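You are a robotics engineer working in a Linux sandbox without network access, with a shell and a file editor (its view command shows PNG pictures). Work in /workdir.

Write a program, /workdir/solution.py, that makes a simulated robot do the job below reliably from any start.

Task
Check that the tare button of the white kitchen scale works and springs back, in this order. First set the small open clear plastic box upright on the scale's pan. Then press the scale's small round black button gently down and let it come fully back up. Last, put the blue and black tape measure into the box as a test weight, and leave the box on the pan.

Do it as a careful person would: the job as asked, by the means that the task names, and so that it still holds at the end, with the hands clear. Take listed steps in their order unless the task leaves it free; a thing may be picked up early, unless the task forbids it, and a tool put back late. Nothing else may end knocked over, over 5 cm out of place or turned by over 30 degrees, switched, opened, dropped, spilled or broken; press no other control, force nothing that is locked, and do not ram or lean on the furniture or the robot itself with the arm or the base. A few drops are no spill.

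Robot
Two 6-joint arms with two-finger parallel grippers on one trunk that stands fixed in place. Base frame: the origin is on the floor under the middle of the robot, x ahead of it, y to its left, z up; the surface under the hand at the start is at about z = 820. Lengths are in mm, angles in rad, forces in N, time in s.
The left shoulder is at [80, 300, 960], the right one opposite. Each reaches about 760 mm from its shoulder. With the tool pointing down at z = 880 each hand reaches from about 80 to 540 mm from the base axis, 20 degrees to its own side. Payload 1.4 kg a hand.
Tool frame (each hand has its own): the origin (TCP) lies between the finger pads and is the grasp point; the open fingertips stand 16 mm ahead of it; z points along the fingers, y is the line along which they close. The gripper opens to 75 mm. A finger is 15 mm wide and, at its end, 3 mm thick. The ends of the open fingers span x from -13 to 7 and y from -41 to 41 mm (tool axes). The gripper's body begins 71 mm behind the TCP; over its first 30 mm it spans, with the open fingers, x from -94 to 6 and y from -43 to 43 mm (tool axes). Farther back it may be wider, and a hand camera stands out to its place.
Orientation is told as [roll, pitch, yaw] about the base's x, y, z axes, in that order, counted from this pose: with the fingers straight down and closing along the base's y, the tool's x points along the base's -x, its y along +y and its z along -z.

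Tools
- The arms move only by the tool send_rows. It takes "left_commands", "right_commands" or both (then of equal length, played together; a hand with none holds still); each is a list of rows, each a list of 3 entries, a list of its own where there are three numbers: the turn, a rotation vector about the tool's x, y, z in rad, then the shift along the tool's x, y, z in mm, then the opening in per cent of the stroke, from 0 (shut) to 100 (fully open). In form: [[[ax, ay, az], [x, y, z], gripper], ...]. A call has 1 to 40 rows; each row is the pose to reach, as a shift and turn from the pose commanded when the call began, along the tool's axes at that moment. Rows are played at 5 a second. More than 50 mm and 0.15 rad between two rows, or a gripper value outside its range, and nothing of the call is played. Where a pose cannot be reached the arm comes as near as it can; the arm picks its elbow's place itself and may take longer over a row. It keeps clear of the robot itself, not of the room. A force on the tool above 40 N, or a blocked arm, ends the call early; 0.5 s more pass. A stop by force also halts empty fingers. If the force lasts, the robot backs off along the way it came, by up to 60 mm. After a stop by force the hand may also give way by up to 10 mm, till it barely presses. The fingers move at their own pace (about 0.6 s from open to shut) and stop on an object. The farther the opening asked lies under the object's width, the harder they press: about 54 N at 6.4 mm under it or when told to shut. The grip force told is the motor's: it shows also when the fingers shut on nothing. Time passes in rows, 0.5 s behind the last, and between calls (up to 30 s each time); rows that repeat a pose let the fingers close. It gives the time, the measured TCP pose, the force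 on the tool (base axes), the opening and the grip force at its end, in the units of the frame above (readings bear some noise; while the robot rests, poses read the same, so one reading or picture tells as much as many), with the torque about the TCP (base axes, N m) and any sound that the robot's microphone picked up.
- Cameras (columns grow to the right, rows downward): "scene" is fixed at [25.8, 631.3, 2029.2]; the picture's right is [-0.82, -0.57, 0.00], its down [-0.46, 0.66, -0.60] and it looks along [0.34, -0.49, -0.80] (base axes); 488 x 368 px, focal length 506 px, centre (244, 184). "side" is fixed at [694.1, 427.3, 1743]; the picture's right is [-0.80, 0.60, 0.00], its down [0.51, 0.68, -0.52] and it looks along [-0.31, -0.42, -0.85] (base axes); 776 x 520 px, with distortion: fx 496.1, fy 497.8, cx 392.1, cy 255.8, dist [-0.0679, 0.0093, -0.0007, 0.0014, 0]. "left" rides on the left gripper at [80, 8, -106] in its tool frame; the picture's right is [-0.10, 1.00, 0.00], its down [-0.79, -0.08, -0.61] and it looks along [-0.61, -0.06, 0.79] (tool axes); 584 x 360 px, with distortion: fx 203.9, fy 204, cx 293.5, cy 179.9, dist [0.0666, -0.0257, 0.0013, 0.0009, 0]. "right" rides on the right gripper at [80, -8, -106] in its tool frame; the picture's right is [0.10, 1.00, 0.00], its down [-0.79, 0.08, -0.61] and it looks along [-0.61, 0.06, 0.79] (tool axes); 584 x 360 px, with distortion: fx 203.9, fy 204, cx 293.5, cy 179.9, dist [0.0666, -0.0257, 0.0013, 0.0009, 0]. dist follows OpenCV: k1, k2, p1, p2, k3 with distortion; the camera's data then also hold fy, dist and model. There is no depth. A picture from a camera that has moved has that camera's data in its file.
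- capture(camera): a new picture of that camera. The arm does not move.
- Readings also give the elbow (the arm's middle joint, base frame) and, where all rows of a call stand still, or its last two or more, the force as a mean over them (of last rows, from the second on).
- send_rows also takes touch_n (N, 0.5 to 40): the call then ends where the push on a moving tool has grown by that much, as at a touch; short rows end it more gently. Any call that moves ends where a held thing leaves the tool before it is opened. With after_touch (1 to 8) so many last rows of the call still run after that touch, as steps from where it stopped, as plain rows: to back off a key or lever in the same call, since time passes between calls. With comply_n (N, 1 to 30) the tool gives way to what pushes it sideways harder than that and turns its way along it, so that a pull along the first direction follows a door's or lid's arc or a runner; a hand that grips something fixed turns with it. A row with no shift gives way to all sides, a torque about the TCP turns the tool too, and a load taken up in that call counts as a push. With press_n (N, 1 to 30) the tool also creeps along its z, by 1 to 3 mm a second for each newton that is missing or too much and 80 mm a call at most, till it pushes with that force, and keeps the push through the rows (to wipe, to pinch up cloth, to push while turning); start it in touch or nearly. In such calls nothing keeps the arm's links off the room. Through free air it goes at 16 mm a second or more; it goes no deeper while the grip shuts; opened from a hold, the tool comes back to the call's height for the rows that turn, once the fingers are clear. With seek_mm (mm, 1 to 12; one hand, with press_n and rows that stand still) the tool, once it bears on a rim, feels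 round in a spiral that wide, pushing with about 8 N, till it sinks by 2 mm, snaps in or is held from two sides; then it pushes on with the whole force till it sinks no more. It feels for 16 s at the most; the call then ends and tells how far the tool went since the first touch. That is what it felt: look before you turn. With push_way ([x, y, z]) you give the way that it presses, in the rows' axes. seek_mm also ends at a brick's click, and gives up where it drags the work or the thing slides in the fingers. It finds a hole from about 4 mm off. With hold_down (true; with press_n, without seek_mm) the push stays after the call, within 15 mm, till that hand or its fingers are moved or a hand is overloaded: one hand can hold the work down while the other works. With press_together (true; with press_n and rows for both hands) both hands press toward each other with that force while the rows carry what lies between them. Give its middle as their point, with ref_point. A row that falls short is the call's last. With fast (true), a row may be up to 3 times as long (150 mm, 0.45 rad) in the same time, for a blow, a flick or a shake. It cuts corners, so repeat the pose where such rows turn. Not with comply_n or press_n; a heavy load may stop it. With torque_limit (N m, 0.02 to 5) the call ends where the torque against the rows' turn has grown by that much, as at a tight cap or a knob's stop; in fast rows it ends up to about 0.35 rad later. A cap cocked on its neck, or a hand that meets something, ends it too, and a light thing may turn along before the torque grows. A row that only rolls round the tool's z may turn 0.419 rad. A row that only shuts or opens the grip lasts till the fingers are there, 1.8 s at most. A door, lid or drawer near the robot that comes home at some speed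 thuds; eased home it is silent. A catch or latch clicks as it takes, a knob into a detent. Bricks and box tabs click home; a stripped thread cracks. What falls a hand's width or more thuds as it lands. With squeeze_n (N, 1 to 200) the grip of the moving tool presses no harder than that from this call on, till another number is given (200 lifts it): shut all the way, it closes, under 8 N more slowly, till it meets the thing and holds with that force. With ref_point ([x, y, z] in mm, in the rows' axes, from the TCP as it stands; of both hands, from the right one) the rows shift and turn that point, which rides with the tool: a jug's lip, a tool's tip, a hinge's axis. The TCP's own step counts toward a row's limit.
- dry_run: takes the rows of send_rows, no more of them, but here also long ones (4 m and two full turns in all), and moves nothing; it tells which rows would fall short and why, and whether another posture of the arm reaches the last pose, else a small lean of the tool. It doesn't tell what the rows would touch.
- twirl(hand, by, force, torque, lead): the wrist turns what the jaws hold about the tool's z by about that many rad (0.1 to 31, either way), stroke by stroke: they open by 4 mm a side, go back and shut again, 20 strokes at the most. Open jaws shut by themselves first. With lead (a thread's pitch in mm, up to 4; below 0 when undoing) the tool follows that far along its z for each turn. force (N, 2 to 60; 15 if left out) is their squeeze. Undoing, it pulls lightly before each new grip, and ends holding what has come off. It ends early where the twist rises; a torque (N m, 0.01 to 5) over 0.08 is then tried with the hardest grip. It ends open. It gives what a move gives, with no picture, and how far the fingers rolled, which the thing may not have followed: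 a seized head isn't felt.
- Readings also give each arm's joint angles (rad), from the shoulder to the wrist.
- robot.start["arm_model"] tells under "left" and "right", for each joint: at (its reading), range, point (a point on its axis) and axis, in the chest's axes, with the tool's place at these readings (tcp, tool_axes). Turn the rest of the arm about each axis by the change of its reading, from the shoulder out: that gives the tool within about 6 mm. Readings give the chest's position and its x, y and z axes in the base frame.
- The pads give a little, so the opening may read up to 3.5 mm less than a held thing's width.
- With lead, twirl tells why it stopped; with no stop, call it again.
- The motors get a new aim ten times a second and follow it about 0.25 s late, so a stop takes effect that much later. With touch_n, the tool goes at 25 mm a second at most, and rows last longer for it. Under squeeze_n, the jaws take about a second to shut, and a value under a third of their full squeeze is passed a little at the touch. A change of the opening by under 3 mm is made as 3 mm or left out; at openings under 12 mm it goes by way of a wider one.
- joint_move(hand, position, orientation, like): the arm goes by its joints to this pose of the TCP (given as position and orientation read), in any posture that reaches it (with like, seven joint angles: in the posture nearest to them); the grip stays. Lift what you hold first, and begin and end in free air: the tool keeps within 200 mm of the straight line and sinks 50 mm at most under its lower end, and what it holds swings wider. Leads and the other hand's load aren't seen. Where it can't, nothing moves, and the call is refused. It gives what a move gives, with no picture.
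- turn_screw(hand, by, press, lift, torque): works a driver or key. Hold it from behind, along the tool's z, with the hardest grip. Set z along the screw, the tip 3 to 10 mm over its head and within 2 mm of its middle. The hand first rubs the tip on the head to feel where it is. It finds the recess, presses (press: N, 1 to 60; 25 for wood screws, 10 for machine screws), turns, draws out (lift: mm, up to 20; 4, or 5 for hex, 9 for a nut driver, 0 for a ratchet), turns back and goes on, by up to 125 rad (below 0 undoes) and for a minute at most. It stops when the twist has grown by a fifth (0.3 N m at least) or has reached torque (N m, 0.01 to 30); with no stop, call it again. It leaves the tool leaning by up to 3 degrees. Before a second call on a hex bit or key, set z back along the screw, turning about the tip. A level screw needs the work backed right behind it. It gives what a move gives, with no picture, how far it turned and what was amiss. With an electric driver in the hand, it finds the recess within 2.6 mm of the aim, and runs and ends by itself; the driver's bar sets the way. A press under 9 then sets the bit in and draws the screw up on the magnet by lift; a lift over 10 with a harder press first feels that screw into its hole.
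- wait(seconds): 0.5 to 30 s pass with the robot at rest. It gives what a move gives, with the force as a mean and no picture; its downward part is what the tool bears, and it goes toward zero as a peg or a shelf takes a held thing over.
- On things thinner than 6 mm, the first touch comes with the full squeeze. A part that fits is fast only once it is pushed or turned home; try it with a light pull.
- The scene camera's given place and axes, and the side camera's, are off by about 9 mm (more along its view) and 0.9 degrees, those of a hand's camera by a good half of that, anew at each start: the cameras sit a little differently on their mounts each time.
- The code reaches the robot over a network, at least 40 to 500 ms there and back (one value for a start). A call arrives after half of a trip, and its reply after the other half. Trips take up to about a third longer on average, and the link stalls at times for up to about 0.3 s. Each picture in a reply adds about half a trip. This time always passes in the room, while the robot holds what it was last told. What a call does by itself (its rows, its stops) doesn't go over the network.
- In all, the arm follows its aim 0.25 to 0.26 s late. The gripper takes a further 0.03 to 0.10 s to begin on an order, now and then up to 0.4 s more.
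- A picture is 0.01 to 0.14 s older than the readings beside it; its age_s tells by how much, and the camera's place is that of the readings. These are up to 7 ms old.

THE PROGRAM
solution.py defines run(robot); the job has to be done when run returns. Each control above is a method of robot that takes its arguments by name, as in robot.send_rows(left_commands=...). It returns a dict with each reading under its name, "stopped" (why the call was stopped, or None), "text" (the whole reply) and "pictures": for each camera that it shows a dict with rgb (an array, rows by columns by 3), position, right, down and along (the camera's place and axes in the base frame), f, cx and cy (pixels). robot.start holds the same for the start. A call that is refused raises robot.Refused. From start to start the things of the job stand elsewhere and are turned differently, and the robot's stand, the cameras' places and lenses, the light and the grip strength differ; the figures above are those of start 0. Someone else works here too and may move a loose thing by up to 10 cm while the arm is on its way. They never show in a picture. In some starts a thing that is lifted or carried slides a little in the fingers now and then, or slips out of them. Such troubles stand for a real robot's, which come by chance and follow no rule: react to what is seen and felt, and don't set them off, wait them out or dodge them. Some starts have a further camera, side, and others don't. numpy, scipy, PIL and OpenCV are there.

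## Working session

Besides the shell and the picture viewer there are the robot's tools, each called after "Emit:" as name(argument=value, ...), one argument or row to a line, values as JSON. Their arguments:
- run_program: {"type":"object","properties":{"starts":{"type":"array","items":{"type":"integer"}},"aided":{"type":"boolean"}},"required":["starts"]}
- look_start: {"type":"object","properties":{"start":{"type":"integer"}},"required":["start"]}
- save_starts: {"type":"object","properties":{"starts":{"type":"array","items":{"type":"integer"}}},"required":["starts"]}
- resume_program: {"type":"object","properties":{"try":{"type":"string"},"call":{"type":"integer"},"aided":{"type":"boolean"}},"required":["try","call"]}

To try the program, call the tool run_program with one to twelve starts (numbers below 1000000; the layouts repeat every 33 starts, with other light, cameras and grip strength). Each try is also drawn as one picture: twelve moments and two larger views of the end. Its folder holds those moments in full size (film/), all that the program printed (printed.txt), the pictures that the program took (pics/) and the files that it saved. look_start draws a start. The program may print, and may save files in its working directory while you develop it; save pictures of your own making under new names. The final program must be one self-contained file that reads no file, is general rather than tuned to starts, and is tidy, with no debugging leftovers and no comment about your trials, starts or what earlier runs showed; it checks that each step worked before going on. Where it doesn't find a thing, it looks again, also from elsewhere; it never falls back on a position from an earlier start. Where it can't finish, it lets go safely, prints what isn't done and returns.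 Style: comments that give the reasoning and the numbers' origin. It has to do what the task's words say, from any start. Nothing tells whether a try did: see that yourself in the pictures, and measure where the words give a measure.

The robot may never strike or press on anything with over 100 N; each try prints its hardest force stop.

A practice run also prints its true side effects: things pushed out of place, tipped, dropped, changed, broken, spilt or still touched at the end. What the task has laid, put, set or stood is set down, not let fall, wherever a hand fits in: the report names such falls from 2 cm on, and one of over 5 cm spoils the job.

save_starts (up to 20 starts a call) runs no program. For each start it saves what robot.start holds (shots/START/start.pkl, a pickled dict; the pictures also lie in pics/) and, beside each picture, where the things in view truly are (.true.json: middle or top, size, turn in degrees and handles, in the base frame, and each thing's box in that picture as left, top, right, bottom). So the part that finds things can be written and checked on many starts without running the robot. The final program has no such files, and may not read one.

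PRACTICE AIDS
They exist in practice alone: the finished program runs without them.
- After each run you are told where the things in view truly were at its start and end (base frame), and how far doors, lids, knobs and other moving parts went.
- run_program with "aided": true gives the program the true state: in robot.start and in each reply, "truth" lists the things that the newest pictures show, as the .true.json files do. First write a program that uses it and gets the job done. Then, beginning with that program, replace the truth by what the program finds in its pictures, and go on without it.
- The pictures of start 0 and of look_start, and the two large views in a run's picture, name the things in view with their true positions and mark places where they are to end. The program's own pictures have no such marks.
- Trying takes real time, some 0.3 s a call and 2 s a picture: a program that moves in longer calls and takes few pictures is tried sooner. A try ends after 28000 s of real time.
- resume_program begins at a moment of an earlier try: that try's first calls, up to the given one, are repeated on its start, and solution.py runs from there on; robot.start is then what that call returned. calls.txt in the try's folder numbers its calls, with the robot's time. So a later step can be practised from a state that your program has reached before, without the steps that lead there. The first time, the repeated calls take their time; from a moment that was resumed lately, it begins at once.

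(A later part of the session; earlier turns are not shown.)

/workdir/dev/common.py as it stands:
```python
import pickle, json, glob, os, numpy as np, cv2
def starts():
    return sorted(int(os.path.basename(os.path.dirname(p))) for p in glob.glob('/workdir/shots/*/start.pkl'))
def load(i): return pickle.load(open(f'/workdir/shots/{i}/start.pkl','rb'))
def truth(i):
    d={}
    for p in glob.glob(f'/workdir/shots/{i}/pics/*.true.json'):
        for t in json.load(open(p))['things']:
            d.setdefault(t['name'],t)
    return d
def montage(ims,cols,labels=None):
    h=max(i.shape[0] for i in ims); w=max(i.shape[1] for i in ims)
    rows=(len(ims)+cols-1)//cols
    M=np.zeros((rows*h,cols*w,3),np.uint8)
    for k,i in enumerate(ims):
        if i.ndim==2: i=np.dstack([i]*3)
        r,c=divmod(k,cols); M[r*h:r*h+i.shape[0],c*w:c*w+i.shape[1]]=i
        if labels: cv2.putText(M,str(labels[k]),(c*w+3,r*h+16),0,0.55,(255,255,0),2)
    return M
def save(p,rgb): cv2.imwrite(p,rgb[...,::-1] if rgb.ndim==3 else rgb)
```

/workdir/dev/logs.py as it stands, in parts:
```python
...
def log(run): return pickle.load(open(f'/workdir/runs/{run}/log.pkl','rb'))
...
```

```bash
cd /workdir/dev; cat parts/70_job.py
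```

```text
# ---------------------------------------------------------------- the job

SQUEEZE = {"box": 35, "tape": 50}  # N: the thin wall gets less than the solid case
CENTRED = 22.0                     # this far off the pan's middle, nine tenths of the box's floor are still on it
ON_PAN = 44.0                      # and this far off, seven tenths: it still stands firmly
UNCALIBRATED = 60.0                # how far a camera may then misplace the scale: 0.9 degrees alone are 22 mm
STEPS = 16                         # three are needed; the rest are for setbacks


class Job:
    def __init__(self, robot):
        self.rig = Rig(robot)
        self.things = {}    # poses as last seen, or as expected
        self.known = set()  # seen from close by, and not touched since
        self.doubted = {}   # where each thing was expected when it last seemed to have been moved
        self.wide = []      # pictures of the whole top
        self.close = {"box": [], "tape": []}  # the pictures of each thing that may have led to a setback
        self.clicks = 0
        self.tared = False

    # ---- looking

    def use(self, hand):
        """Only one hand at a time is over the top."""
        for other in HANDS:
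            if other != hand:
                self.rig.park(other)

    def look_at(self, hand, points, before=(), variety=0.7):
        self.use(hand)
        self.rig.travel(hand, self.rig.viewpoint(hand, points, [view.joints for view in before], variety))
        return self.rig.look(hand)

    def fixed_views(self):
        return [self.rig.look(name) for name in self.rig.fixed]

    def survey(self):
        """New pictures of the whole top: each hand's of its half, from new places, and the fixed cameras'."""
        views = []
        for hand, y in itertools.product(HANDS, (400, 230, 60)):
            patch = block((450, 700), (-SIDE[hand] * y - 90, -SIDE[hand] * y + 90), [TABLE])
            views.append(self.look_at(hand, patch, [view for view in self.wide + views if view.name == hand]))
        self.use(None)
        return views + self.fixed_views()

    def calibrate(self):
        """Finds the scale, and from seven unlike pictures of it with each hand, where the hands truly are."""
        rig, cal = self.rig, self.rig.cal
        for hand in HANDS:  # the hands start low: up first, then aside
            rig.lift(hand, rig.tool(hand)[2, 3] + 70)
        self.use(None)
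        self.wide = self.fixed_views()
        self.find_scale(self.wide)
        for hand in HANDS:
            views, misses = [], 0
            while len(cal.views(hand)) < 7:
                if len(views) == 16:
                    raise GiveUp(f"the {hand} hand's camera does not show the scale")
                views.append(self.look_at(hand, apply(cal.scales[-1], POINTS["scale"]), views, 1.5))
                fit = match_scale(views[-1], cal.scales[-1], deg(4 if cal.views(hand) else 9))
                misses = 0 if fit else misses + 1
                if fit:
                    cal.add(views[-1], fit)
                elif misses % 3 == 0:
                    self.use(None)
                    self.find_scale(views[-3:] + self.fixed_views())
            self.wide += views
        self.things["scale"] = cal.scales[-1]
        self.known.add("scale")
        for view in self.wide:
            view.T = cal.camera(view)

    def find_scale(self, views):
        """Takes the scale to stand where the clearest of these pictures, or else of new ones, shows it."""
        cal = self.rig.cal
        for _ in range(3):
            fits = [(view, fit) for view in views if (fit := search_scale(view))]
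            for count, (view, fit) in enumerate(sorted(fits, key=lambda pair: -pair[1][2])):
                if count == 0 or same_place(standing_scale(view, fit), cal.scales[-1], UNCALIBRATED):
                    cal.add(view, fit, moved=count == 0)
            if fits:
                return
            views = self.wide = self.survey()
        raise GiveUp("the scale is not to be seen")

    def follow_scale(self, views):
        """Notes the scale's new place if none of the pictures shows it in its old one, and tells whether so."""
        scale, places = self.things["scale"], []
        for view in views:
            fit = match_scale(view, scale, deg(2)) or search_scale(view, around(scale, 130))
            # Where the box's rim passes for a hidden edge of the scale, the fit comes out leaning.
            if fit and lean_of(view.T @ inv(fit[0])) < deg(4):
                places.append(standing_scale(view, fit))
                if same_place(places[-1], scale, 10 if self.rig.cal.views(view.name) else UNCALIBRATED):
                    return False
        if places:
            self.things["scale"] = places[0]
        return bool(places)

    def review_scale(self):
        """Takes a clear look at the scale, which a setback may have moved or only seemed to."""
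        scale = self.things["scale"]
        view = self.look_at(self.onlooker("scale", scale), apply(scale, POINTS["scale"]))
        self.follow_scale([view] + self.fixed_views())
        self.known.add("scale")

    def onlooker(self, thing, T):
        """The nearer hand, unless its camera would lose the clear box in the scale's glare."""
        near, far = HANDS if T[1, 3] > 0 else HANDS[::-1]
        on_white = thing == "box" and apart(T, self.things["scale"]) < SCALE_HALF[0]
        return far if on_white and self.rig.cal.dazzled(near) and not self.rig.cal.dazzled(far) else near

    def inspect(self, thing, T):
        """Takes pairs of close pictures until they show the thing where they were aimed at."""
        views = self.close[thing][-2:]
        for count in range(3):
            hand = self.onlooker(thing, T)
            for _ in range(2):
                views.append(self.look_at(hand, apply(T, POINTS[thing]), [view for view in views if view.name == hand]))
            shown = views[-2:]
            if apart(T, self.things["scale"]) < 150:
                self.follow_scale(shown)
            found = locate(thing, shown, around(T, 130), self.things)[0]
            if agreement(thing, shown, found) < CHANCE + 0.1:
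                break
            off = np.linalg.norm(middle(thing, found) - middle(thing, T))
            if count and off < 12:  # the pair before showed the same place, so the two count together
                shown = views[-4:]
                found = refine(thing, shown, found, LEVEL)
            found = examine(thing, shown, found, self.things)
            if off < 50 and recognised(thing, shown, found, self.things):
                self.things[thing], self.close[thing] = found, views[-2:]
                return True
            T = found
        return False

    def find(self, thing):
        """Looks where the thing is expected, then wherever pictures of the whole top suggest it."""
        expected = self.things.pop(thing, None)
        if expected is not None and self.inspect(thing, expected):
            return
        for attempt in range(3):
            if attempt or expected is not None:
                self.wide = self.survey()
            tried = []
            for guess in locate(thing, self.wide, WORK_AREA, self.things)[:3]:
                if all(apart(guess, T) > 60 for T in tried) and self.inspect(thing, guess):
                    return
                tried.append(guess)
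        raise GiveUp(f"the {thing} is not to be seen")

    def check(self, thing, hand):
        """Makes sure that nobody has moved a thing while the hand was on its way.

        An alarm that close pictures have since proved false is not raised again.
        """
        T = self.things[thing]
        if thing in self.doubted and apart(self.doubted[thing], T) < 8:
            moved = False
        elif thing == "scale":
            moved = self.follow_scale(self.fixed_views())  # the hand's camera would see it only through the box
        else:
            moved = shifted(thing, [self.rig.look(hand)] + self.fixed_views(), T)
        if moved:
            self.doubted[thing] = T
            raise Setback(f"the {thing} seems to have been moved")

    # ---- handling

    def take(self, thing, plan):
        rig, hand = self.rig, plan.hand
        over = above(plan.entry, top_of(thing, self.things[thing]) + PASS)
        self.use(hand)
        rig.travel(hand, inverse(hand, hover(over)), plan.grips.way_in)
        self.check(thing, hand)
        rig.straight(hand, over, STEADY)
        rig.settle(hand, over, 5)
        self.check(thing, hand)
        if rig.lower(hand, plan.entry) > 8:
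            raise Setback(f"something is in the fingers' way to the {thing}")
        rig.settle(hand, plan.tool, 3)
        rig.grip(hand, 0, squeeze_n=SQUEEZE[thing])
        if not 0.7 * plan.grips.width < rig.width(hand) < plan.grips.width + 6:
            rig.grip(hand, plan.grips.way_in)
            raise Setback(f"the fingers did not shut on the {thing}")
        return Load(rig, thing, plan)

    def move(self, thing, plan):
        """Takes a thing to its goal, 40 mm at a time: one that has slipped must not be dragged along."""
        if plan is NO_PLAN:
            raise Setback(f"no hand can bring the {thing} to its place")
        way = carry_way(thing, self.things, plan)
        pieces, passed = np.split(way, np.arange(1, len(way), 2)), []
        load = self.take(thing, plan)
        self.known -= {thing, "box"}
        if thing == "box" and not self.filled():
            self.tared = False  # an empty box that is set down anew is tared anew
        try:
            for piece in pieces:
                passed.append(piece)
                load.carry(piece)
                # Past half way, going on is the shorter way for a loose tape measure.
                if load.loose() and (thing == "box" or len(passed) < len(pieces) / 2):
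                    raise Setback(f"the {thing} has slid to the fingertips")
            self.rig.settle(plan.hand, way[-1] @ load.held, 3)
            self.check("scale" if thing == "box" else "box", plan.hand)
            if not load.set_down(plan.goal):
                raise Setback(f"something is in the {thing}'s way down")
        except Setback:
            self.put_back(load, passed)
            raise
        finally:
            self.things[thing] = landed(thing, load.pose(), self.things)
            load.let_go(max(top_of(name, T) for name, T in self.things.items()) + PASS)
        self.close = {name: [] for name in self.close}

    def put_back(self, load, passed):
        """Sets a load down without harm: back where it came from, or else right where it is.

        A loose box would tip on the way, while a loose tape measure only drops.
        """
        if not load.gone() and not (load.thing == "box" and load.loose()):
            with contextlib.suppress(Setback):
                self.rig.lift(load.hand, (passed[-1][-1] @ load.held)[2, 3])
                for piece in reversed(passed):
                    load.carry(piece[::-1])
        if not load.gone():
            points = apply(load.pose(), POINTS[load.thing])
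            drop = (points[:, 2] - ground(points, others(self.things, load.thing))).min()
            load.set_down(shift(0, 0, -drop) @ load.pose())

    def press(self):
        """Presses the button with the shut fingers and lets it come up. The scale tares as it does."""
        rig, plan = self.rig, plan_press(self.things)
        if plan.cost == np.inf:
            raise GiveUp("no hand can get at the button")
        hand, waiting = plan.hand, hover(shift(0, 0, 50) @ plan.tool)
        self.use(hand)
        rig.travel(hand, inverse(hand, waiting), 0)
        self.check("box", hand)  # if the scale were moved, the box would be too
        # The button is only 18 mm wide: if this camera shows the scale, aim at it as it is seen from here.
        view = rig.look(hand)
        fit = match_scale(view, self.things["scale"], deg(3))
        button = apply(view.T @ inv(fit[0]) if fit else self.things["scale"], BUTTON[None])[0]
        tool = shift(*button - apply(plan.tool, FINGERTIP[None])[0]) @ plan.tool
        rig.straight(hand, shift(0, 0, 25) @ tool, STEADY)
        rig.straight(hand, shift(0, 0, 9) @ tool, SLOW / 2)
        rig.settle(hand, shift(0, 0, 9) @ tool, 1.5)
        self.clicks += self.push(hand, button)
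        rig.lift(hand, tool[2, 3] + 30)
        rig.straight(hand, waiting, STEADY)
        view = rig.look(hand)
        fit = match_scale(view, self.things["scale"], deg(3))
        if fit and shows_zero(view, fit[0]):
            print("The tare button sprang back, and the display shows zero.")
        elif self.clicks >= 2:
            print("The tare button clicks, but the display is not seen to show zero.")
        else:
            raise Setback("the display does not show zero")
        self.tared = True

    def push(self, hand, button):
        """Edges down until the button is at the end of its travel; tells whether it clicked.

        Each step of 2 mm adds under 1 N. The click comes half way down, and the
        rest of the way takes up to 3 N more.
        """
        rig, enough, clicked = self.rig, None, False
        for _ in range(45):
            off = button - apply(rig.tool(hand), FINGERTIP[None])[0]
            rig.edge(hand, np.r_[np.clip(off[:2] - np.clip(off[:2], -1.5, 1.5), -1.5, 1.5), -2.0])
            force = rig.now[hand + "_mean force"][2]
            if not clicked and "click" in rig.now.get("heard", ""):
                enough, clicked = force + 3.0, True
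            elif enough is None and off[2] > -3:
                enough = force + 12.0  # far more than such a button needs, yet gentle
            if enough is not None and force > enough or off[2] > 8:
                break
        return clicked

    # ---- the order of things

    def off_pan(self, T):
        """How far a box at pose T is from the pan's middle; without end if it does not stand level on the scale."""
        box = inv(self.things["scale"]) @ T
        level = lean_of(box) < deg(4) and abs(box[2, 3] - PAN[2]) < 5
        return np.linalg.norm(box[:2, 3] - PAN[:2]) if level else np.inf

    def on_pan(self):
        return "box" in self.things and self.off_pan(self.things["box"]) < ON_PAN

    def can_centre(self):
        """Whether the box is off the pan's middle, and a hand reaches far enough to do clearly better."""
        off = self.off_pan(self.things["box"])
        plan = plan_move("box", self.things) if off > CENTRED else NO_PLAN
        return plan is not NO_PLAN and self.off_pan(plan.goal) < off - 8

    def filled(self):
        return in_box(self.things["tape"], self.things["box"])

    def step(self):
        """Does what is due next, by what is seen; tells whether the job is done."""
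        if "scale" not in self.known:
            self.review_scale()
        for thing in ("box", "tape"):
            if thing not in self.known:
                self.find(thing)
                self.known.add(thing)
        if self.on_pan() and self.tared and self.filled():
            return True
        if not self.on_pan() or self.can_centre():
            self.move("box", plan_move("box", self.things))
        elif not self.tared:
            self.press()
        else:
            moves = (move for move in plans_to_fill(self.things) if move[1].cost < HOPELESS)
            self.move(*next(moves, ("tape", NO_PLAN)))
        return False

    def back_off(self):
        """Takes any low hand straight up, clear of the box on the scale."""
        for hand in HANDS:
            self.rig.lift(hand, above(self.rig.tool(hand), TABLE + PAN[2] + BOX_HEIGHT + PASS)[2, 3])

    def work(self):
        self.calibrate()
        for _ in range(STEPS):
            try:
                if self.step():
                    return
            except Setback as reason:
                print(f"Looking again, because {reason}.")
                self.known.clear()
                self.back_off()
        raise GiveUp("too many attempts have failed")

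    def undone(self):
        steps = {"the box is not on the pan": self.on_pan(), "the button has not been pressed": self.tared,
                 "the tape measure is not in the box": {"box", "tape"} <= self.known and self.filled()}
        return "; ".join(text for text, done in steps.items() if not done)


def run(robot):
    job = Job(robot)
    try:
        job.work()
        print("Done: the box is on the pan, tared, with the tape measure in it.")
    except (GiveUp, Setback) as reason:
        print(f"Not finished, because {reason}: {job.undone()}.")
    try:
        job.back_off()
        job.use(None)
    except Setback as reason:
        print(f"The hands are not parked, because {reason}.")
```

```bash
cd /workdir/dev; cat log.py | head -120; cat logs.py; cat ../runs/036_start500/notes.txt | head -80
```

```text
# ======== DEV: logging
import pickle as _pickle, sys as _sys, time as _time, traceback as _tb
np.set_printoptions(precision=1, suppress=True, linewidth=200)
LOG = {"views": [], "notes": [], "moves": []}
TRUTH = {}
NAMES = {"box": "small lidded box", "tape": "tape measure", "scale": "kitchen scale", "button": "kitchen scale tare button"}
def note(*a):
    LOG["notes"].append(" ".join(str(x) for x in a))
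def _stack():
    f, out = _sys._getframe(2), []
    while f and len(out) < 6:
        out.append(f.f_code.co_name); f = f.f_back
    return out
class _Proxy:
    def __init__(s, robot): s._r = robot; s.start = robot.start; s.Refused = robot.Refused; s.cap = None; s.n = 0; s._see(robot.start)
    def _see(s, r):
        for t in r.get("truth") or []: TRUTH[t["name"]] = t
    def __getattr__(s, k):
        def call(**kw):
            r = getattr(s._r, k)(**kw); s._see(r); s.n += 1
            if k == "capture": s.cap = r
            else: LOG["moves"].append((s.n, k, kw, {a: b for a, b in r.items() if a not in ("pictures", "truth")}, _stack()))
            return r
        return call
_look = Rig.look
def _look2(self, name):
    v = _look(self, name); r = self.robot.cap
    v.id = len(LOG["views"])
    LOG["views"].append(dict(name=name, pic={k: (cv2.imencode(".png", x)[1] if k == "rgb" else x) for k, x in r["pictures"][name].items()}, call=self.robot.n,
        now={a: b for a, b in self.now.items() if a not in ("pictures", "truth")}, truth=r.get("truth"), T=v.T, free=np.packbits(v.free > .5), joints=v.joints, stack=_stack(),
        scale=self.cal.scales[-1] if self.cal.scales else None, tools={h: self.tool(h) for h in HANDS}, opening=dict(self.opening)))
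    return v
Rig.look = _look2
JOB = []
_init = Job.__init__
def _init2(self, robot): _init(self, robot); JOB.append(self)
Job.__init__ = _init2
_run = run
def run(robot):
    t0 = _time.process_time()
    try: _run(_Proxy(robot))
    except Exception: print(_tb.format_exc()[-900:])
    cal = JOB[0].rig.cal
    LOG.update(error=cal.error, nominal=cal.nominal, scales=cal.scales, things=JOB[0].things, cpu=_time.process_time() - t0, start={a: b for a, b in robot.start.items() if a != "pictures"})
    _pickle.dump(LOG, open("log.pkl", "wb")); open("notes.txt", "w").write("\n".join(LOG["notes"]))

# notes on what the job does
def _tr(thing):
    t = TRUTH.get(NAMES[thing])
    return "-" if not t else f"{np.array(t['centre'])} yaw {t['yaw']} tilt {t.get('tilt')}"
def _p(thing, T): return f"{middle(thing, T)} yaw {np.degrees(yaw_of(T)):.0f} lean {np.degrees(lean_of(T)):.0f}"
def _wrap(cls, name, after=None):
    f = getattr(cls, name)
    def g(self, *a, **k):
        rig = self if cls is Rig else self.rig
        head = f"[{rig.robot.n} t{rig.now['t']:.0f} v{len(LOG['views'])}] {name} {[x for x in a if isinstance(x, str)]}"
        try: r = f(self, *a, **k)
        except Exception as e:
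            note(head, "RAISED", repr(e)); raise
        note(head, after(self, r, *a) if after else r)
        return r
    setattr(cls, name, g)
_wrap(Job, "calibrate", lambda s, r: f"scale {_p('scale', s.things['scale'])} true {_tr('scale')}")
_wrap(Job, "survey", lambda s, r: "")
_wrap(Job, "inspect", lambda s, r, th, T: f"{r} {_p(th, s.things[th]) if r else ''} true {_tr(th)}")
_wrap(Job, "check", lambda s, r, th, h: f"true {_tr(th)}")
_wrap(Job, "take", lambda s, r, th, p: f"cost {p.cost:.1f} {p.hand} tilt {np.degrees(np.arccos(-p.tool[2, 2])):.0f} lead {apart(p.entry, p.tool):.0f} width {r.width} off {s.rig.tool(p.hand)[:3, 3] - p.tool[:3, 3]}")
_wrap(Job, "move", lambda s, r, th, p: f"{_p(th, s.things[th])} goal {_p(th, p.goal)}")
_wrap(Job, "put_back"); _wrap(Job, "press"); _wrap(Job, "push")
_wrap(Rig, "lower", lambda s, r, h, g: f"left {r:.1f}")
_wrap(Load, "watch", lambda s, r: f"w {s.width} {_p(s.thing, s.pose())} dz {s.held[2, 3] - s.plan.held[2, 3]:.1f} loose {s.loose()} true {_tr(s.thing)}")
_wrap(Load, "set_down")
_wrap(Job, "follow_scale", lambda s, r, vs: f"{r} views {[(v.name, v.id) for v in vs]} {_p('scale', s.things['scale'])}")
from common import *; from sol import *
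import time,sys,glob,json,os
np.set_printoptions(precision=1,suppress=True,linewidth=200)
NAMES = {"box": "small lidded box", "tape": "tape measure", "scale": "kitchen scale", "button": "kitchen scale tare button"}
def log(run): return pickle.load(open(f'/workdir/runs/{run}/log.pkl','rb'))
def runs(*pats): return sorted((os.path.basename(os.path.dirname(p)) for pat in pats for p in glob.glob(f'/workdir/runs/{pat}/log.pkl')),key=lambda r:(r[:3],int(r.split('start')[1].split('_')[0])))
def calof(L):
    c=Calibration(L['nominal']); c.error=L['error']; c.scales=L['scales']; return c
def view(L,k,final=True):
    r=L['views'][k]; p=dict(r['pic']); p['rgb']=cv2.imdecode(p['rgb'],1); v=View(r['name'],p); v.given=v.T; v.joints=r['joints']; v.T=calof(L).camera(v) if final else r['T']
    v.free=np.unpackbits(r['free'])[:v.grey.size].reshape(v.grey.shape).astype(np.float32); v.id=k; v.rec=r; return v
def truth_at(L,k):
    d={}
    for r in [L['start']]+L['views'][:k+1]:
        for t in r.get('truth') or []: d[t['name']]=t
    return d
def true_pose(L,k,thing):
    d=truth_at(L,k); s=d[NAMES['scale']]; t=d[NAMES[thing]]
    D=L['scales'][-1]@inv(placed(*s['centre'][:2],TABLE,deg(s['yaw']+90)))
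    return D@placed(*t['centre'][:2],t['centre'][2]-{'box':30.5,'tape':33.3}[thing],deg(t['yaw'])),t['tilt']
[0 t0 v0] calibrate [] scale [547.9  26.9 838. ] yaw -0 lean 0 true [550.  29. 829.] yaw -90.0 tilt 0
[35 t93 v16] inspect ['box'] True [ 587.2 -210.5  850.5] yaw 45 lean 0 true [ 591. -204.  850.] yaw -134.0 tilt 0
[39 t118 v18] inspect ['tape'] True [477.  193.2 853. ] yaw 4 lean 0 true [480. 195. 853.] yaw 3.0 tilt 1
[46 t160 v20] check ['box', 'right'] true [ 591. -204.  850.] yaw -134.0 tilt 0
[50 t165 v23] check ['box', 'right'] true [ 591. -204.  850.] yaw -134.0 tilt 0
[53 t165 v26] lower ['right'] left -2.7
[44 t144 v20] take ['box'] cost 1.7 right tilt 46 lead 0 width 5.2 off [-0.2 -0.9 -2. ]
[62 t186 v26] watch [] w 5.2 [ 586.4 -212.4  884.1] yaw 46 lean 6 dz -3.6 loose False true [ 590. -207.  879.] yaw -135.0 tilt 2
[64 t189 v27] watch [] w 5.2 [ 565.9 -192.2  881.8] yaw 41 lean 0 dz -3.6 loose False true [ 570. -188.  877.] yaw -140.0 tilt 5
[66 t192 v28] watch [] w 5.2 [ 566.2 -152.5  896.7] yaw 31 lean 0 dz -3.6 loose False true [ 570. -148.  891.] yaw -149.0 tilt 4
[68 t195 v29] watch [] w 5.2 [ 564.9 -110.   895.4] yaw 22 lean 1 dz -3.6 loose False true [ 568. -105.  890.] yaw -159.0 tilt 5
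[70 t198 v30] watch [] w 5.2 [566.6 -75.  903.9] yaw 13 lean 0 dz -3.6 loose False true [570. -69. 899.] yaw -168.0 tilt 4
[72 t200 v31] watch [] w 5.2 [566.2 -31.5 900.5] yaw 4 lean 1 dz -3.6 loose False true [570. -25. 895.] yaw -177.0 tilt 5
[74 t203 v32] watch [] w 5.2 [565.8   7.6 897.9] yaw -6 lean 0 dz -3.6 loose False true [570.  14. 892.] yaw 174.0 tilt 4
[76 t206 v33] watch [] w 5.2 [566.1  26.7 897.2] yaw -10 lean 0 dz -3.6 loose False true [570.  33. 891.] yaw 169.0 tilt 5
[79 t206 v36] follow_scale [] False views [('scene', 34), ('side', 35)] [547.9  26.9 838. ] yaw -0 lean 0
[77 t206 v34] check ['scale', 'right'] true [550.  29. 829.] yaw -90.0 tilt 0
[79 t206 v36] lower ['right'] left 7.9
[79 t206 v36] set_down [] True
[44 t144 v20] move ['box'] RAISED Setback('the right arm stopped: stopped in row 3 (right hand): the force on the tool passed its limit at 40 N (the readings are from after the stop); the commanded pose is now the measured one')
[93 t238 v39] follow_scale [] False views [('left', 36), ('scene', 37), ('side', 38)] [547.9  26.9 838. ] yaw -0 lean 0
[97 t248 v41] follow_scale [] False views [('left', 39), ('left', 40)] [547.9  26.9 838. ] yaw -0 lean 0
[93 t238 v39] inspect ['box'] True [567.3  34.6 868.5] yaw 166 lean 0 true [571.  34. 868.] yaw 168.0 tilt 0
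[97 t248 v41] inspect ['tape'] True [479.3 195.9 853. ] yaw 5 lean 0 true [480. 195. 853.] yaw 3.0 tilt 1
[102 t272 v43] check ['box', 'left'] true [571.  34. 868.] yaw 168.0 tilt 0
[111 t285 v47] push ['left'] True
[101 t265 v43] press [] None
[132 t324 v48] check ['tape', 'left'] true [480. 195. 853.] yaw 3.0 tilt 1
[137 t330 v51] check ['tape', 'left'] true [480. 195. 853.] yaw 3.0 tilt 1
[140 t330 v54] lower ['left'] left -2.6
[131 t319 v48] take ['tape'] cost 0.6 left tilt 40 lead 0 width 31.8 off [-0.7 -0.2 -2.7]
[148 t349 v54] watch [] w 31.8 [465.6 198.7 880.8] yaw 5 lean 4 dz 0.0 loose False true [467. 201. 883.] yaw 4.0 tilt 4
[150 t352 v55] watch [] w 31.8 [495.  165.4 928.3] yaw 1 lean 1 dz 0.0 loose False true [496. 168. 924.] yaw 2.0 tilt 6
[152 t355 v56] watch [] w 31.8 [516.4 133.1 961.1] yaw -3 lean 0 dz 0.0 loose False true [518. 136. 956.] yaw -3.0 tilt 6
[154 t358 v57] watch [] w 31.8 [530.8 100.4 963.3] yaw -7 lean 0 dz 0.0 loose False true [533. 104. 958.] yaw -7.0 tilt 6
[156 t360 v58] watch [] w 31.8 [550.5  66.4 960.5] yaw -10 lean 0 dz 0.0 loose False true [553.  70. 955.] yaw -10.0 tilt 6
[158 t363 v59] watch [] w 31.8 [567.8  33.5 961.4] yaw -14 lean 0 dz 0.0 loose False true [570.  37. 955.] yaw -14.0 tilt 5
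[159 t363 v60] check ['box', 'left'] true [571.  34. 868.] yaw 168.0 tilt 0
[162 t363 v63] lower ['left'] left 13.2
[162 t363 v63] set_down [] True
[131 t319 v48] move ['tape'] [569.9  33.8 875.7] yaw -14 lean 1 goal [567.3  34.6 875. ] yaw -14 lean 0
[175 t396 v65] follow_scale [] False views [('left', 63), ('left', 64)] [547.9  26.9 838. ] yaw -0 lean 0
[171 t385 v63] inspect ['box'] True [566.6  35.  868.5] yaw 165 lean 0 true [570.  34. 868.] yaw 168.0 tilt 0
[179 t413 v67] follow_scale [] False views [('left', 65), ('left', 66)] [547.9  26.9 838. ] yaw -0 lean 0
[175 t396 v65] inspect ['tape'] True [569.1  34.  875. ] yaw 165 lean 0 true [571.  35. 875.] yaw -14.0 tilt 1
```

```bash
cd /workdir/dev; cat > s7.py <<'EOF'
from logs import *
L=log('036_start500')
for n,k,kw,r,st in L['moves']:
    if 74<=n<=93:
        rows=kw.get('right_commands')
        print(n,k,st[:3],'rows',len(rows) if rows else None, np.array(rows[-1][1]) if rows else '', rows[-1][2] if rows else '', {a:b for a,b in kw.items() if 'commands' not in a}, 'pos',r['right_position'],'ori',r['right_orientation'],'F',r['right_force'],'w',r['right_gripper_width'],r['stopped'] and r['stopped'][:40], r.get('heard'))
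for n,k,kw,r,st in L['moves']:
    if r['stopped']: print(r['text']); print(kw)
EOF
OMP_NUM_THREADS=1 python s7.py; cat ../runs/036_start500/printed.txt | tail; ls ../runs/036_start500 ../runs/036_start500/film
```

```text
74 send_rows ['send', 'follow', 'carry'] rows 7 [ 7.9 40.7  2.6] 0.0 {} pos [558.6, -17.1, 902.6] ori [0.121, -0.833, -0.162] F [-4.2, -3.3, -0.8] w 5.2 None None
76 send_rows ['send', 'follow', 'carry'] rows 6 [ 5.7 20.1 -1.2] 0.0 {} pos [555.7, 3.4, 901.5] ori [0.121, -0.829, -0.245] F [-8.6, -9.3, -2.5] w 5.2 None None
80 send_rows ['send', 'follow', 'straight'] rows 7 [10.4 -1.1  9.3] 0.0 {} pos [557.2, 5.3, 891.4] ori [0.129, -0.832, -0.255] F [0.7, 0.5, 0.5] w 5.2 None None
81 send_rows ['send', 'follow', 'straight'] rows 7 [10.9 -2.6  8.5] 0.0 {} pos [558.9, 5.7, 881.8] ori [0.149, -0.841, -0.269] F [1.3, 1.0, 2.0] w 5.2 None None
82 send_rows ['send', 'follow', 'straight'] rows 7 [10.9 -4.   5.3] 0.0 {} pos [559.8, 7.8, 880.7] ori [0.164, -0.848, -0.281] F [1.3, 0.9, 4.3] w 5.2 None None
83 send_rows ['send', 'follow', 'straight'] rows 7 [10.2 -6.2  3.9] 0.0 {} pos [560.5, 8.3, 878.0] ori [0.18, -0.853, -0.3] F [-0.2, -1.0, 3.6] w 5.2 None None
84 send_rows ['send', 'edge', 'lower'] rows 5 [-9.6  1.3 -8.7] 0.0 {} pos [556.0, 4.9, 879.0] ori [0.136, -0.832, -0.265] F [-4.8, -4.1, 0.8] w 5.2 None None
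85 send_rows ['send', 'grip', 'let_go'] rows 5 [0. 0. 0.] 34.666666666666664 {} pos [556.6, 4.8, 879.5] ori [0.143, -0.834, -0.272] F [2.3, 2.2, 0.7] w 26.3 None None
86 send_rows ['send', 'follow', 'straight'] rows 11 [-43.1   5.7 -38.6] 34.666666666666664 {} pos [552.4, 0.5, 867.0] ori [0.132, -0.829, -0.265] F [-1.1, 0.0, -0.2] w 26.3 stopped in row 3 (right hand): the force None
87 send_rows ['send', 'follow', 'straight'] rows 12 [-51.3   6.3 -46.4] 34.666666666666664 {} pos [553.5, 0.1, 927.7] ori [0.117, -0.82, -0.255] F [4.9, 5.2, -1.0] w 26.3 None None
88 send_rows ['send', 'follow', 'straight'] rows 5 [-5.7  1.  -6.7] 34.666666666666664 {} pos [552.9, 0.8, 938.0] ori [0.133, -0.827, -0.265] F [3.6, 3.0, -0.9] w 26.3 None None
89 send_rows ['send', 'follow', 'travel'] rows 30 [  51.5 -556.  -261.2] 100.0 {} pos [235.8, -524.2, 1025.1] ori [0.009, -0.237, -0.904] F [3.4, -1.1, 1.8] w 74.7 None None
90 send_rows ['send', 'follow', 'travel'] rows None   {} pos [235.6, -524.1, 1024.9] ori [0.009, -0.235, -0.906] F [1.7, -2.8, 0.8] w 74.7 None None
t: 220.4
left_position: [236.5, 521.0, 1026.8]
left_orientation: [-0.01, -0.236, 0.885]
left_force: [-0.2, 0.1, -1.1]
left_ft_torque: [-0.01, 0.03, 0.0]
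left_gripper_width: 75.1
left_grip_force: 0.0
left_joint angles: [-0.902, 0.007, 0.0, 1.618, 1.281, 1.557, -0.016]
left_elbow: [74.1, 317.0, 1224.1]
right_position: [552.4, 0.5, 867.0]
right_orientation: [0.132, -0.829, -0.265]
right_force: [-1.1, 0.0, -0.2]
right_ft_torque: [0.0, 0.0, 0.03]
right_gripper_width: 26.3
right_grip_force: 0.1
right_joint angles: [0.651, 0.815, 0.0, 1.288, 0.351, 2.094, 0.667]
right_elbow: [228.9, -170.9, 1141.0]
right joints allow a turn about the tool's z of: [1.396, -2.793]
chest position: [-0.2, -0.1, 959.9]
chest axes: [[1.0, 0.0, 0.0], [0.0, 1.0, 0.0], [0.0, 0.0, 1.0]]
stops so far: 1, the hardest at 40 N
stopped in row 3 (right hand): the force on the tool passed its limit at 40 N (the readings are from after the stop); the commanded pose is now the measured one
{'right_commands': [[[-3.5428719620911616e-17, 2.3617529974761143e-16, -4.6243053515841357e-17], [-1.6732030440676908, 0.24656156106817662, -1.461326038036674], 34.666666666666664], [[-1.6617801998069335e-16, -4.9502306125691e-17, 5.508347459652064e-17], [-5.002846307917025, 0.708509960210506, -4.408425180291289], 34.666666666666664], [[-4.9873562496530525e-17, 1.0203525990930267e-17, 1.245561471858417e-16], [-10.500960754588164, 1.3860796080975888, -9.390914978389276], 34.666666666666664], [[5.019555720289647e-17, 1.437458850467529e-16, 2.4508975864537173e-17], [-16.05558267151673, 2.1658439394899744, -14.29493626674676], 34.666666666666664], [[-1.6604426395383653e-16, -1.7884998429615019e-16, 2.6571626286211037e-16], [-21.548852466054313, 2.8348150483870143, -19.28393145484307], 34.666666666666664], [[-4.225910213905754e-18, -8.642056959529168e-17, 3.1318563938239435e-16], [-27.108979197413646, 3.6246286590321404, -24.18018090393349], 34.666666666666664], [[1.659077149781593e-17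, -8.642056959529168e-17, 3.1318563938239435e-16], [-32.603774088330056, 4.296652756203429, -29.166656815384215], 34.666666666666664], [[2.6454270446448966e-17, -1.7552049624698642e-17, 2.355784496483573e-16], [-38.16321418149937, 5.085205006515082, -34.063886397808204], 34.666666666666664], [[1.4205791683595051e-16, -8.389361770726877e-18, 2.1339867759532942e-16], [-41.461088814359755, 5.4899505441611325, -37.05475862099391], 34.666666666666664], [[1.011253645071684e-16, -4.194680885363439e-18, 1.9934441380352413e-16], [-43.09912955812888, 5.6730868726980646, -38.56468588425855], 34.666666666666664], [[1.011253645071684e-16, -4.194680885363439e-18, 1.9934441380352413e-16], [-43.09912955812888, 5.6730868726980646, -38.56468588425855], 34.666666666666664]]}
Looking again, because the right arm stopped: stopped in row 3 (right hand): the force on the tool passed its limit at 40 N (the readings are from after the stop); the commanded pose is now the measured one.
The tare button sprang back, and the display shows zero.
Done: the box is on the pan, tared, with the tape measure in it.
../runs/036_start500:
calls.txt
film
film.png
log.pkl
notes.txt
pics
printed.txt
solution.py

../runs/036_start500/film:
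00_0s.png
01_21s.png
02_42s.png
03_61s.png
04_93s.png
05_145s.png
06_176s.png
07_218s.png
08_272s.png
09_304s.png
10_349s.png
11_421s.png
```

```bash
cd /workdir/dev; cat > s8.py <<'EOF'
from logs import *
np.set_printoptions(precision=3,suppress=True,linewidth=200)
L=log('036_start500')
for n,k,kw,r,st in L['moves']:
    if 60<=n<=90: print(n,st[1:4],np.array(r['right_joint angles']),r['right_position'])
m=L['start']['arm_model']['right']
print(m)
EOF
OMP_NUM_THREADS=1 python s8.py; sed -n 1,177p parts/10_base.py
```

```text
60 ['grip', 'take', 'g'] [-0.026  0.888  0.     1.171  0.52   0.937 -0.62 ] [619.6, -237.0, 856.2]
61 ['follow', 'carry', 'move'] [-0.024  0.881  0.     1.136  0.592  0.942 -0.62 ] [615.0, -236.4, 865.6]
62 ['follow', 'straight', 'lift'] [-0.024  0.867  0.     1.082  0.661  0.942 -0.62 ] [615.3, -236.8, 884.9]
64 ['follow', 'carry', 'move'] [ 0.035  0.641  0.     1.511  0.288  1.052 -0.506] [591.5, -217.9, 887.4]
66 ['follow', 'carry', 'move'] [ 0.141  0.567  0.     1.592  0.187  1.225 -0.271] [585.4, -180.0, 902.6]
68 ['follow', 'carry', 'move'] [ 0.269  0.55   0.     1.63   0.124  1.44  -0.063] [577.4, -138.1, 902.0]
70 ['follow', 'carry', 'move'] [0.374 0.55  0.    1.604 0.127 1.623 0.126] [572.6, -103.0, 910.0]
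72 ['follow', 'carry', 'move'] [0.497 0.614 0.    1.51  0.188 1.829 0.325] [565.5, -58.3, 906.1]
74 ['follow', 'carry', 'move'] [0.602 0.724 0.    1.314 0.361 2.007 0.541] [558.6, -17.1, 902.6]
76 ['follow', 'carry', 'move'] [0.651 0.798 0.    1.178 0.476 2.091 0.653] [555.7, 3.4, 901.5]
80 ['follow', 'straight', 'lower'] [0.653 0.813 0.    1.196 0.44  2.091 0.656] [557.2, 5.3, 891.4]
81 ['follow', 'straight', 'lower'] [0.651 0.819 0.    1.232 0.382 2.091 0.658] [558.9, 5.7, 881.8]
82 ['follow', 'straight', 'lower'] [0.653 0.82  0.    1.241 0.361 2.093 0.661] [559.8, 7.8, 880.7]
83 ['follow', 'straight', 'lower'] [0.653 0.82  0.    1.255 0.34  2.094 0.668] [560.5, 8.3, 878.0]
84 ['edge', 'lower', 'g'] [0.654 0.82  0.    1.232 0.396 2.094 0.667] [556.0, 4.9, 879.0]
85 ['grip', 'let_go', 'move'] [0.653 0.819 0.    1.234 0.391 2.093 0.667] [556.6, 4.8, 879.5]
86 ['follow', 'straight', 'lift'] [0.651 0.815 0.    1.288 0.351 2.094 0.667] [552.4, 0.5, 867.0]
87 ['follow', 'straight', 'lift'] [0.649 0.778 0.    1.101 0.588 2.093 0.667] [553.5, 0.1, 927.7]
88 ['follow', 'straight', 'lift'] [0.651 0.761 0.    1.098 0.595 2.093 0.667] [552.9, 0.8, 938.0]
89 ['follow', 'travel', 'park'] [-0.911  0.012  0.     1.62   1.274  1.562 -0.005] [235.8, -524.2, 1025.1]
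90 ['follow', 'travel', 'look_at'] [-0.911  0.012  0.     1.62   1.274  1.562 -0.005] [235.6, -524.1, 1024.9]
{'at': [-0.00454, 0.46792, 0.0, 1.62752, 1.04283, 1.57656, -0.00489], 'range': [[-2.58309, 3.01942], [-1.53589, 2.05949], [0.0, 0.0], [0.03491, 3.05433], [-1.53589, 1.53589], [0.03491, 3.10669], [-2.05949, 2.05949]], 'point': [[60.0, -300.0, -40.9], [80.0, -300.1, 0.0], [80.0, -300.1, 0.0], [199.1, -300.6, 235.6], [441.2, -301.7, 164.9], [480.9, -301.9, 91.0], [441.5, -301.9, 55.6]], 'axis': [[0.0, 0.0, 1.0], [0.0045, 1.0, 0.0], [0.0, 0.0, 0.0], [0.0045, 1.0, 0.0], [0.0045, 1.0, 0.0], [-1.0, 0.0045, -0.0035], [0.0035, -0.0058, -1.0]], 'slides': [False, False, False, False, False, False, False], 'tcp': [398.0, -302.7, -75.6], 'tool_axes': [[-1.0, -0.0004, -0.0035], [-0.0004, 1.0, -0.0059], [0.0035, -0.0058, -1.0]]}
"""Checks the tare button of a kitchen scale: box onto the pan, button pressed, tape measure into the box.

The hands are first calibrated on pictures of the scale. From then on the
program looks at what stands where, does what is due next, and looks again, so
a thing that was moved or has slipped is just one more state to go on from.

Lengths are in mm, angles in rad and forces in N.
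"""
import collections
import contextlib
import itertools

import cv2
import numpy as np
from scipy.optimize import least_squares
from scipy.spatial.transform import Rotation

HANDS = ("left", "right")
TABLE = 820.0                      # height of the work top, from the task
STROKE = 75.0                      # opening of a gripper at 100 per cent
UP = np.array([0.0, 0.0, 1.0])
DOWN = np.diag([-1.0, 1.0, -1.0])  # tool axes at roll = pitch = yaw = 0
deg = np.radians


class Setback(Exception):
    """This attempt at a step has failed; the text says how."""


class GiveUp(Exception):
    """The job cannot be finished; the text says why."""


# ---------------------------------------------------------------- poses
# A pose is a 4 x 4 matrix in mm. Most helpers take whole arrays of them, so
# that thousands of candidates can be judged at once.

def turn(axis, angle):
    """Turn about axis 0, 1 or 2."""
    angle = np.asarray(angle, float)
    i, j = (axis + 1) % 3, (axis + 2) % 3
    T = np.tile(np.eye(4), angle.shape + (1, 1))
    T[..., i, i] = T[..., j, j] = np.cos(angle)
    T[..., j, i] = np.sin(angle)
    T[..., i, j] = -np.sin(angle)
    return T


def shift(x, y, z):
    p = np.stack(np.broadcast_arrays(x, y, z), -1)
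    T = np.tile(np.eye(4), p.shape[:-1] + (1, 1))
    T[..., :3, 3] = p
    return T


def pose(R, p):
    T = np.eye(4)
    T[:3, :3], T[:3, 3] = R, p
    return T


def nudge(x):
    """Pose of six numbers: a shift, then a rotation vector."""
    return pose(Rotation.from_rotvec(x[3:]).as_matrix(), x[:3])


def six(T):
    """Inverse of nudge."""
    return np.concatenate([T[..., :3, 3], Rotation.from_matrix(T[..., :3, :3]).as_rotvec()], -1)


def inv(T):
    return np.linalg.inv(T)


def apply(T, points):
    return points @ np.swapaxes(T[..., :3, :3], -1, -2) + T[..., None, :3, 3]


def placed(x, y, z, yaw):
    return shift(x, y, z) @ turn(2, yaw)


def yaw_of(T):
    return np.arctan2(T[..., 1, 0], T[..., 0, 0])


def lean_of(T):
    """Angle between a pose's z axis and the vertical."""
    return np.arccos(np.clip(T[..., 2, 2], -1, 1))


def apart(A, B):
    return np.linalg.norm(A[..., :3, 3] - B[..., :3, 3], axis=-1)


def wrap(angle, period=2 * np.pi):
    return (angle + period / 2) % period - period / 2


def pointing(tilt, side=0.0):
    """Tool turned from straight down: tips ahead (+x) by tilt, then sideways."""
    return turn(0, side) @ turn(1, -np.asarray(tilt)) @ pose(DOWN, 0)


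def grid(*axes):
    """Every combination of the given values, as one flat array for each axis."""
    return [a.ravel() for a in np.meshgrid(*axes, indexing="ij")]


def between(A, B, share):
    """Poses on the straight way from A to B."""
    step = six(inv(A) @ B)
    return np.array([A @ nudge(step * s) for s in share])


# ---------------------------------------------------------------- arms
# Link lengths and joint ranges are those of robot.start["arm_model"], brought
# to the upright zero posture. The left arm mirrors the right one.

SIDE = {"left": -1, "right": 1}
UPPER_ARM, FOREARM, FOREARM_BEND = 264.0, np.hypot(245, 60), np.arctan2(60, 245)
WRIST_LINK = 74.0
WRIST_TO_TCP = np.array([44.0, 0.0, 166.3])
JOINT_LOW = np.array([-2.58, -1.53, 0.04, -1.53, 0.04, -2.05])
JOINT_HIGH = np.array([3.01, 2.05, 3.05, 1.53, 3.10, 2.05])


def shoulder(hand):
    """Where the arm's upright first axis passes the shoulder's height."""
    return np.array([60.0, -300.0 * SIDE[hand], 960.0])


def chain(hand, q):
    """Frames of shoulder, elbow, forearm's end, wrist and tool at joint angles q."""
    s = SIDE[hand]
    top = shift(*shoulder(hand)) @ turn(2, s * q[..., 0]) @ shift(20.0, 0, 0)
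    elbow = top @ turn(1, q[..., 1]) @ shift(0, 0, UPPER_ARM)
    fore = elbow @ turn(1, q[..., 2]) @ shift(-60.0, 0, 245.0)
    wrist = fore @ turn(1, q[..., 3]) @ shift(0, 0, WRIST_LINK)
    tool = wrist @ turn(0, s * (q[..., 4] - np.pi / 2)) @ turn(2, s * q[..., 5]) @ shift(*WRIST_TO_TCP)
    return top, elbow, fore, wrist, tool


def forward(hand, q):
    return chain(hand, q)[-1]


def inverse(hand, T):
    """Joint angles (elbow up) for tool poses. Beyond reach the elbow comes out straight."""
    s = SIDE[hand]
    wrist = T[..., :3, 3] - T[..., :3, :3] @ WRIST_TO_TCP - shoulder(hand)
    swing = np.arctan2(wrist[..., 1], wrist[..., 0])
    M = turn(2, -swing) @ T
    pitch = np.arctan2(M[..., 0, 2], M[..., 2, 2]) % (2 * np.pi)
    out = np.hypot(wrist[..., 0], wrist[..., 1]) - 20 - WRIST_LINK * np.sin(pitch)
    up = wrist[..., 2] - WRIST_LINK * np.cos(pitch)
    bend = np.arccos(np.clip((out ** 2 + up ** 2 - UPPER_ARM ** 2 - FOREARM ** 2)
                             / (2 * UPPER_ARM * FOREARM), -1, 1))
    q2 = np.arctan2(out, up) - np.arctan2(FOREARM * np.sin(bend), UPPER_ARM + FOREARM * np.cos(bend))
    q3 = bend + FOREARM_BEND
    return np.stack([s * swing, q2, q3, pitch - q2 - q3,
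                     np.pi / 2 - s * np.arcsin(np.clip(M[..., 1, 2], -1, 1)),
                     s * np.arctan2(M[..., 1, 0], M[..., 1, 1])], -1)


def joint_room(q):
    """Least angle left to a joint's end or to a stretched elbow; below 0 is out of reach."""
    room = np.minimum(q - JOINT_LOW, JOINT_HIGH - q).min(-1)
    return np.minimum(room, q[..., 2] - FOREARM_BEND - 0.2)


def read_pose(reply, hand):
    R = Rotation.from_euler("xyz", reply[hand + "_orientation"]).as_matrix() @ DOWN
    return pose(R, reply[hand + "_position"])
```

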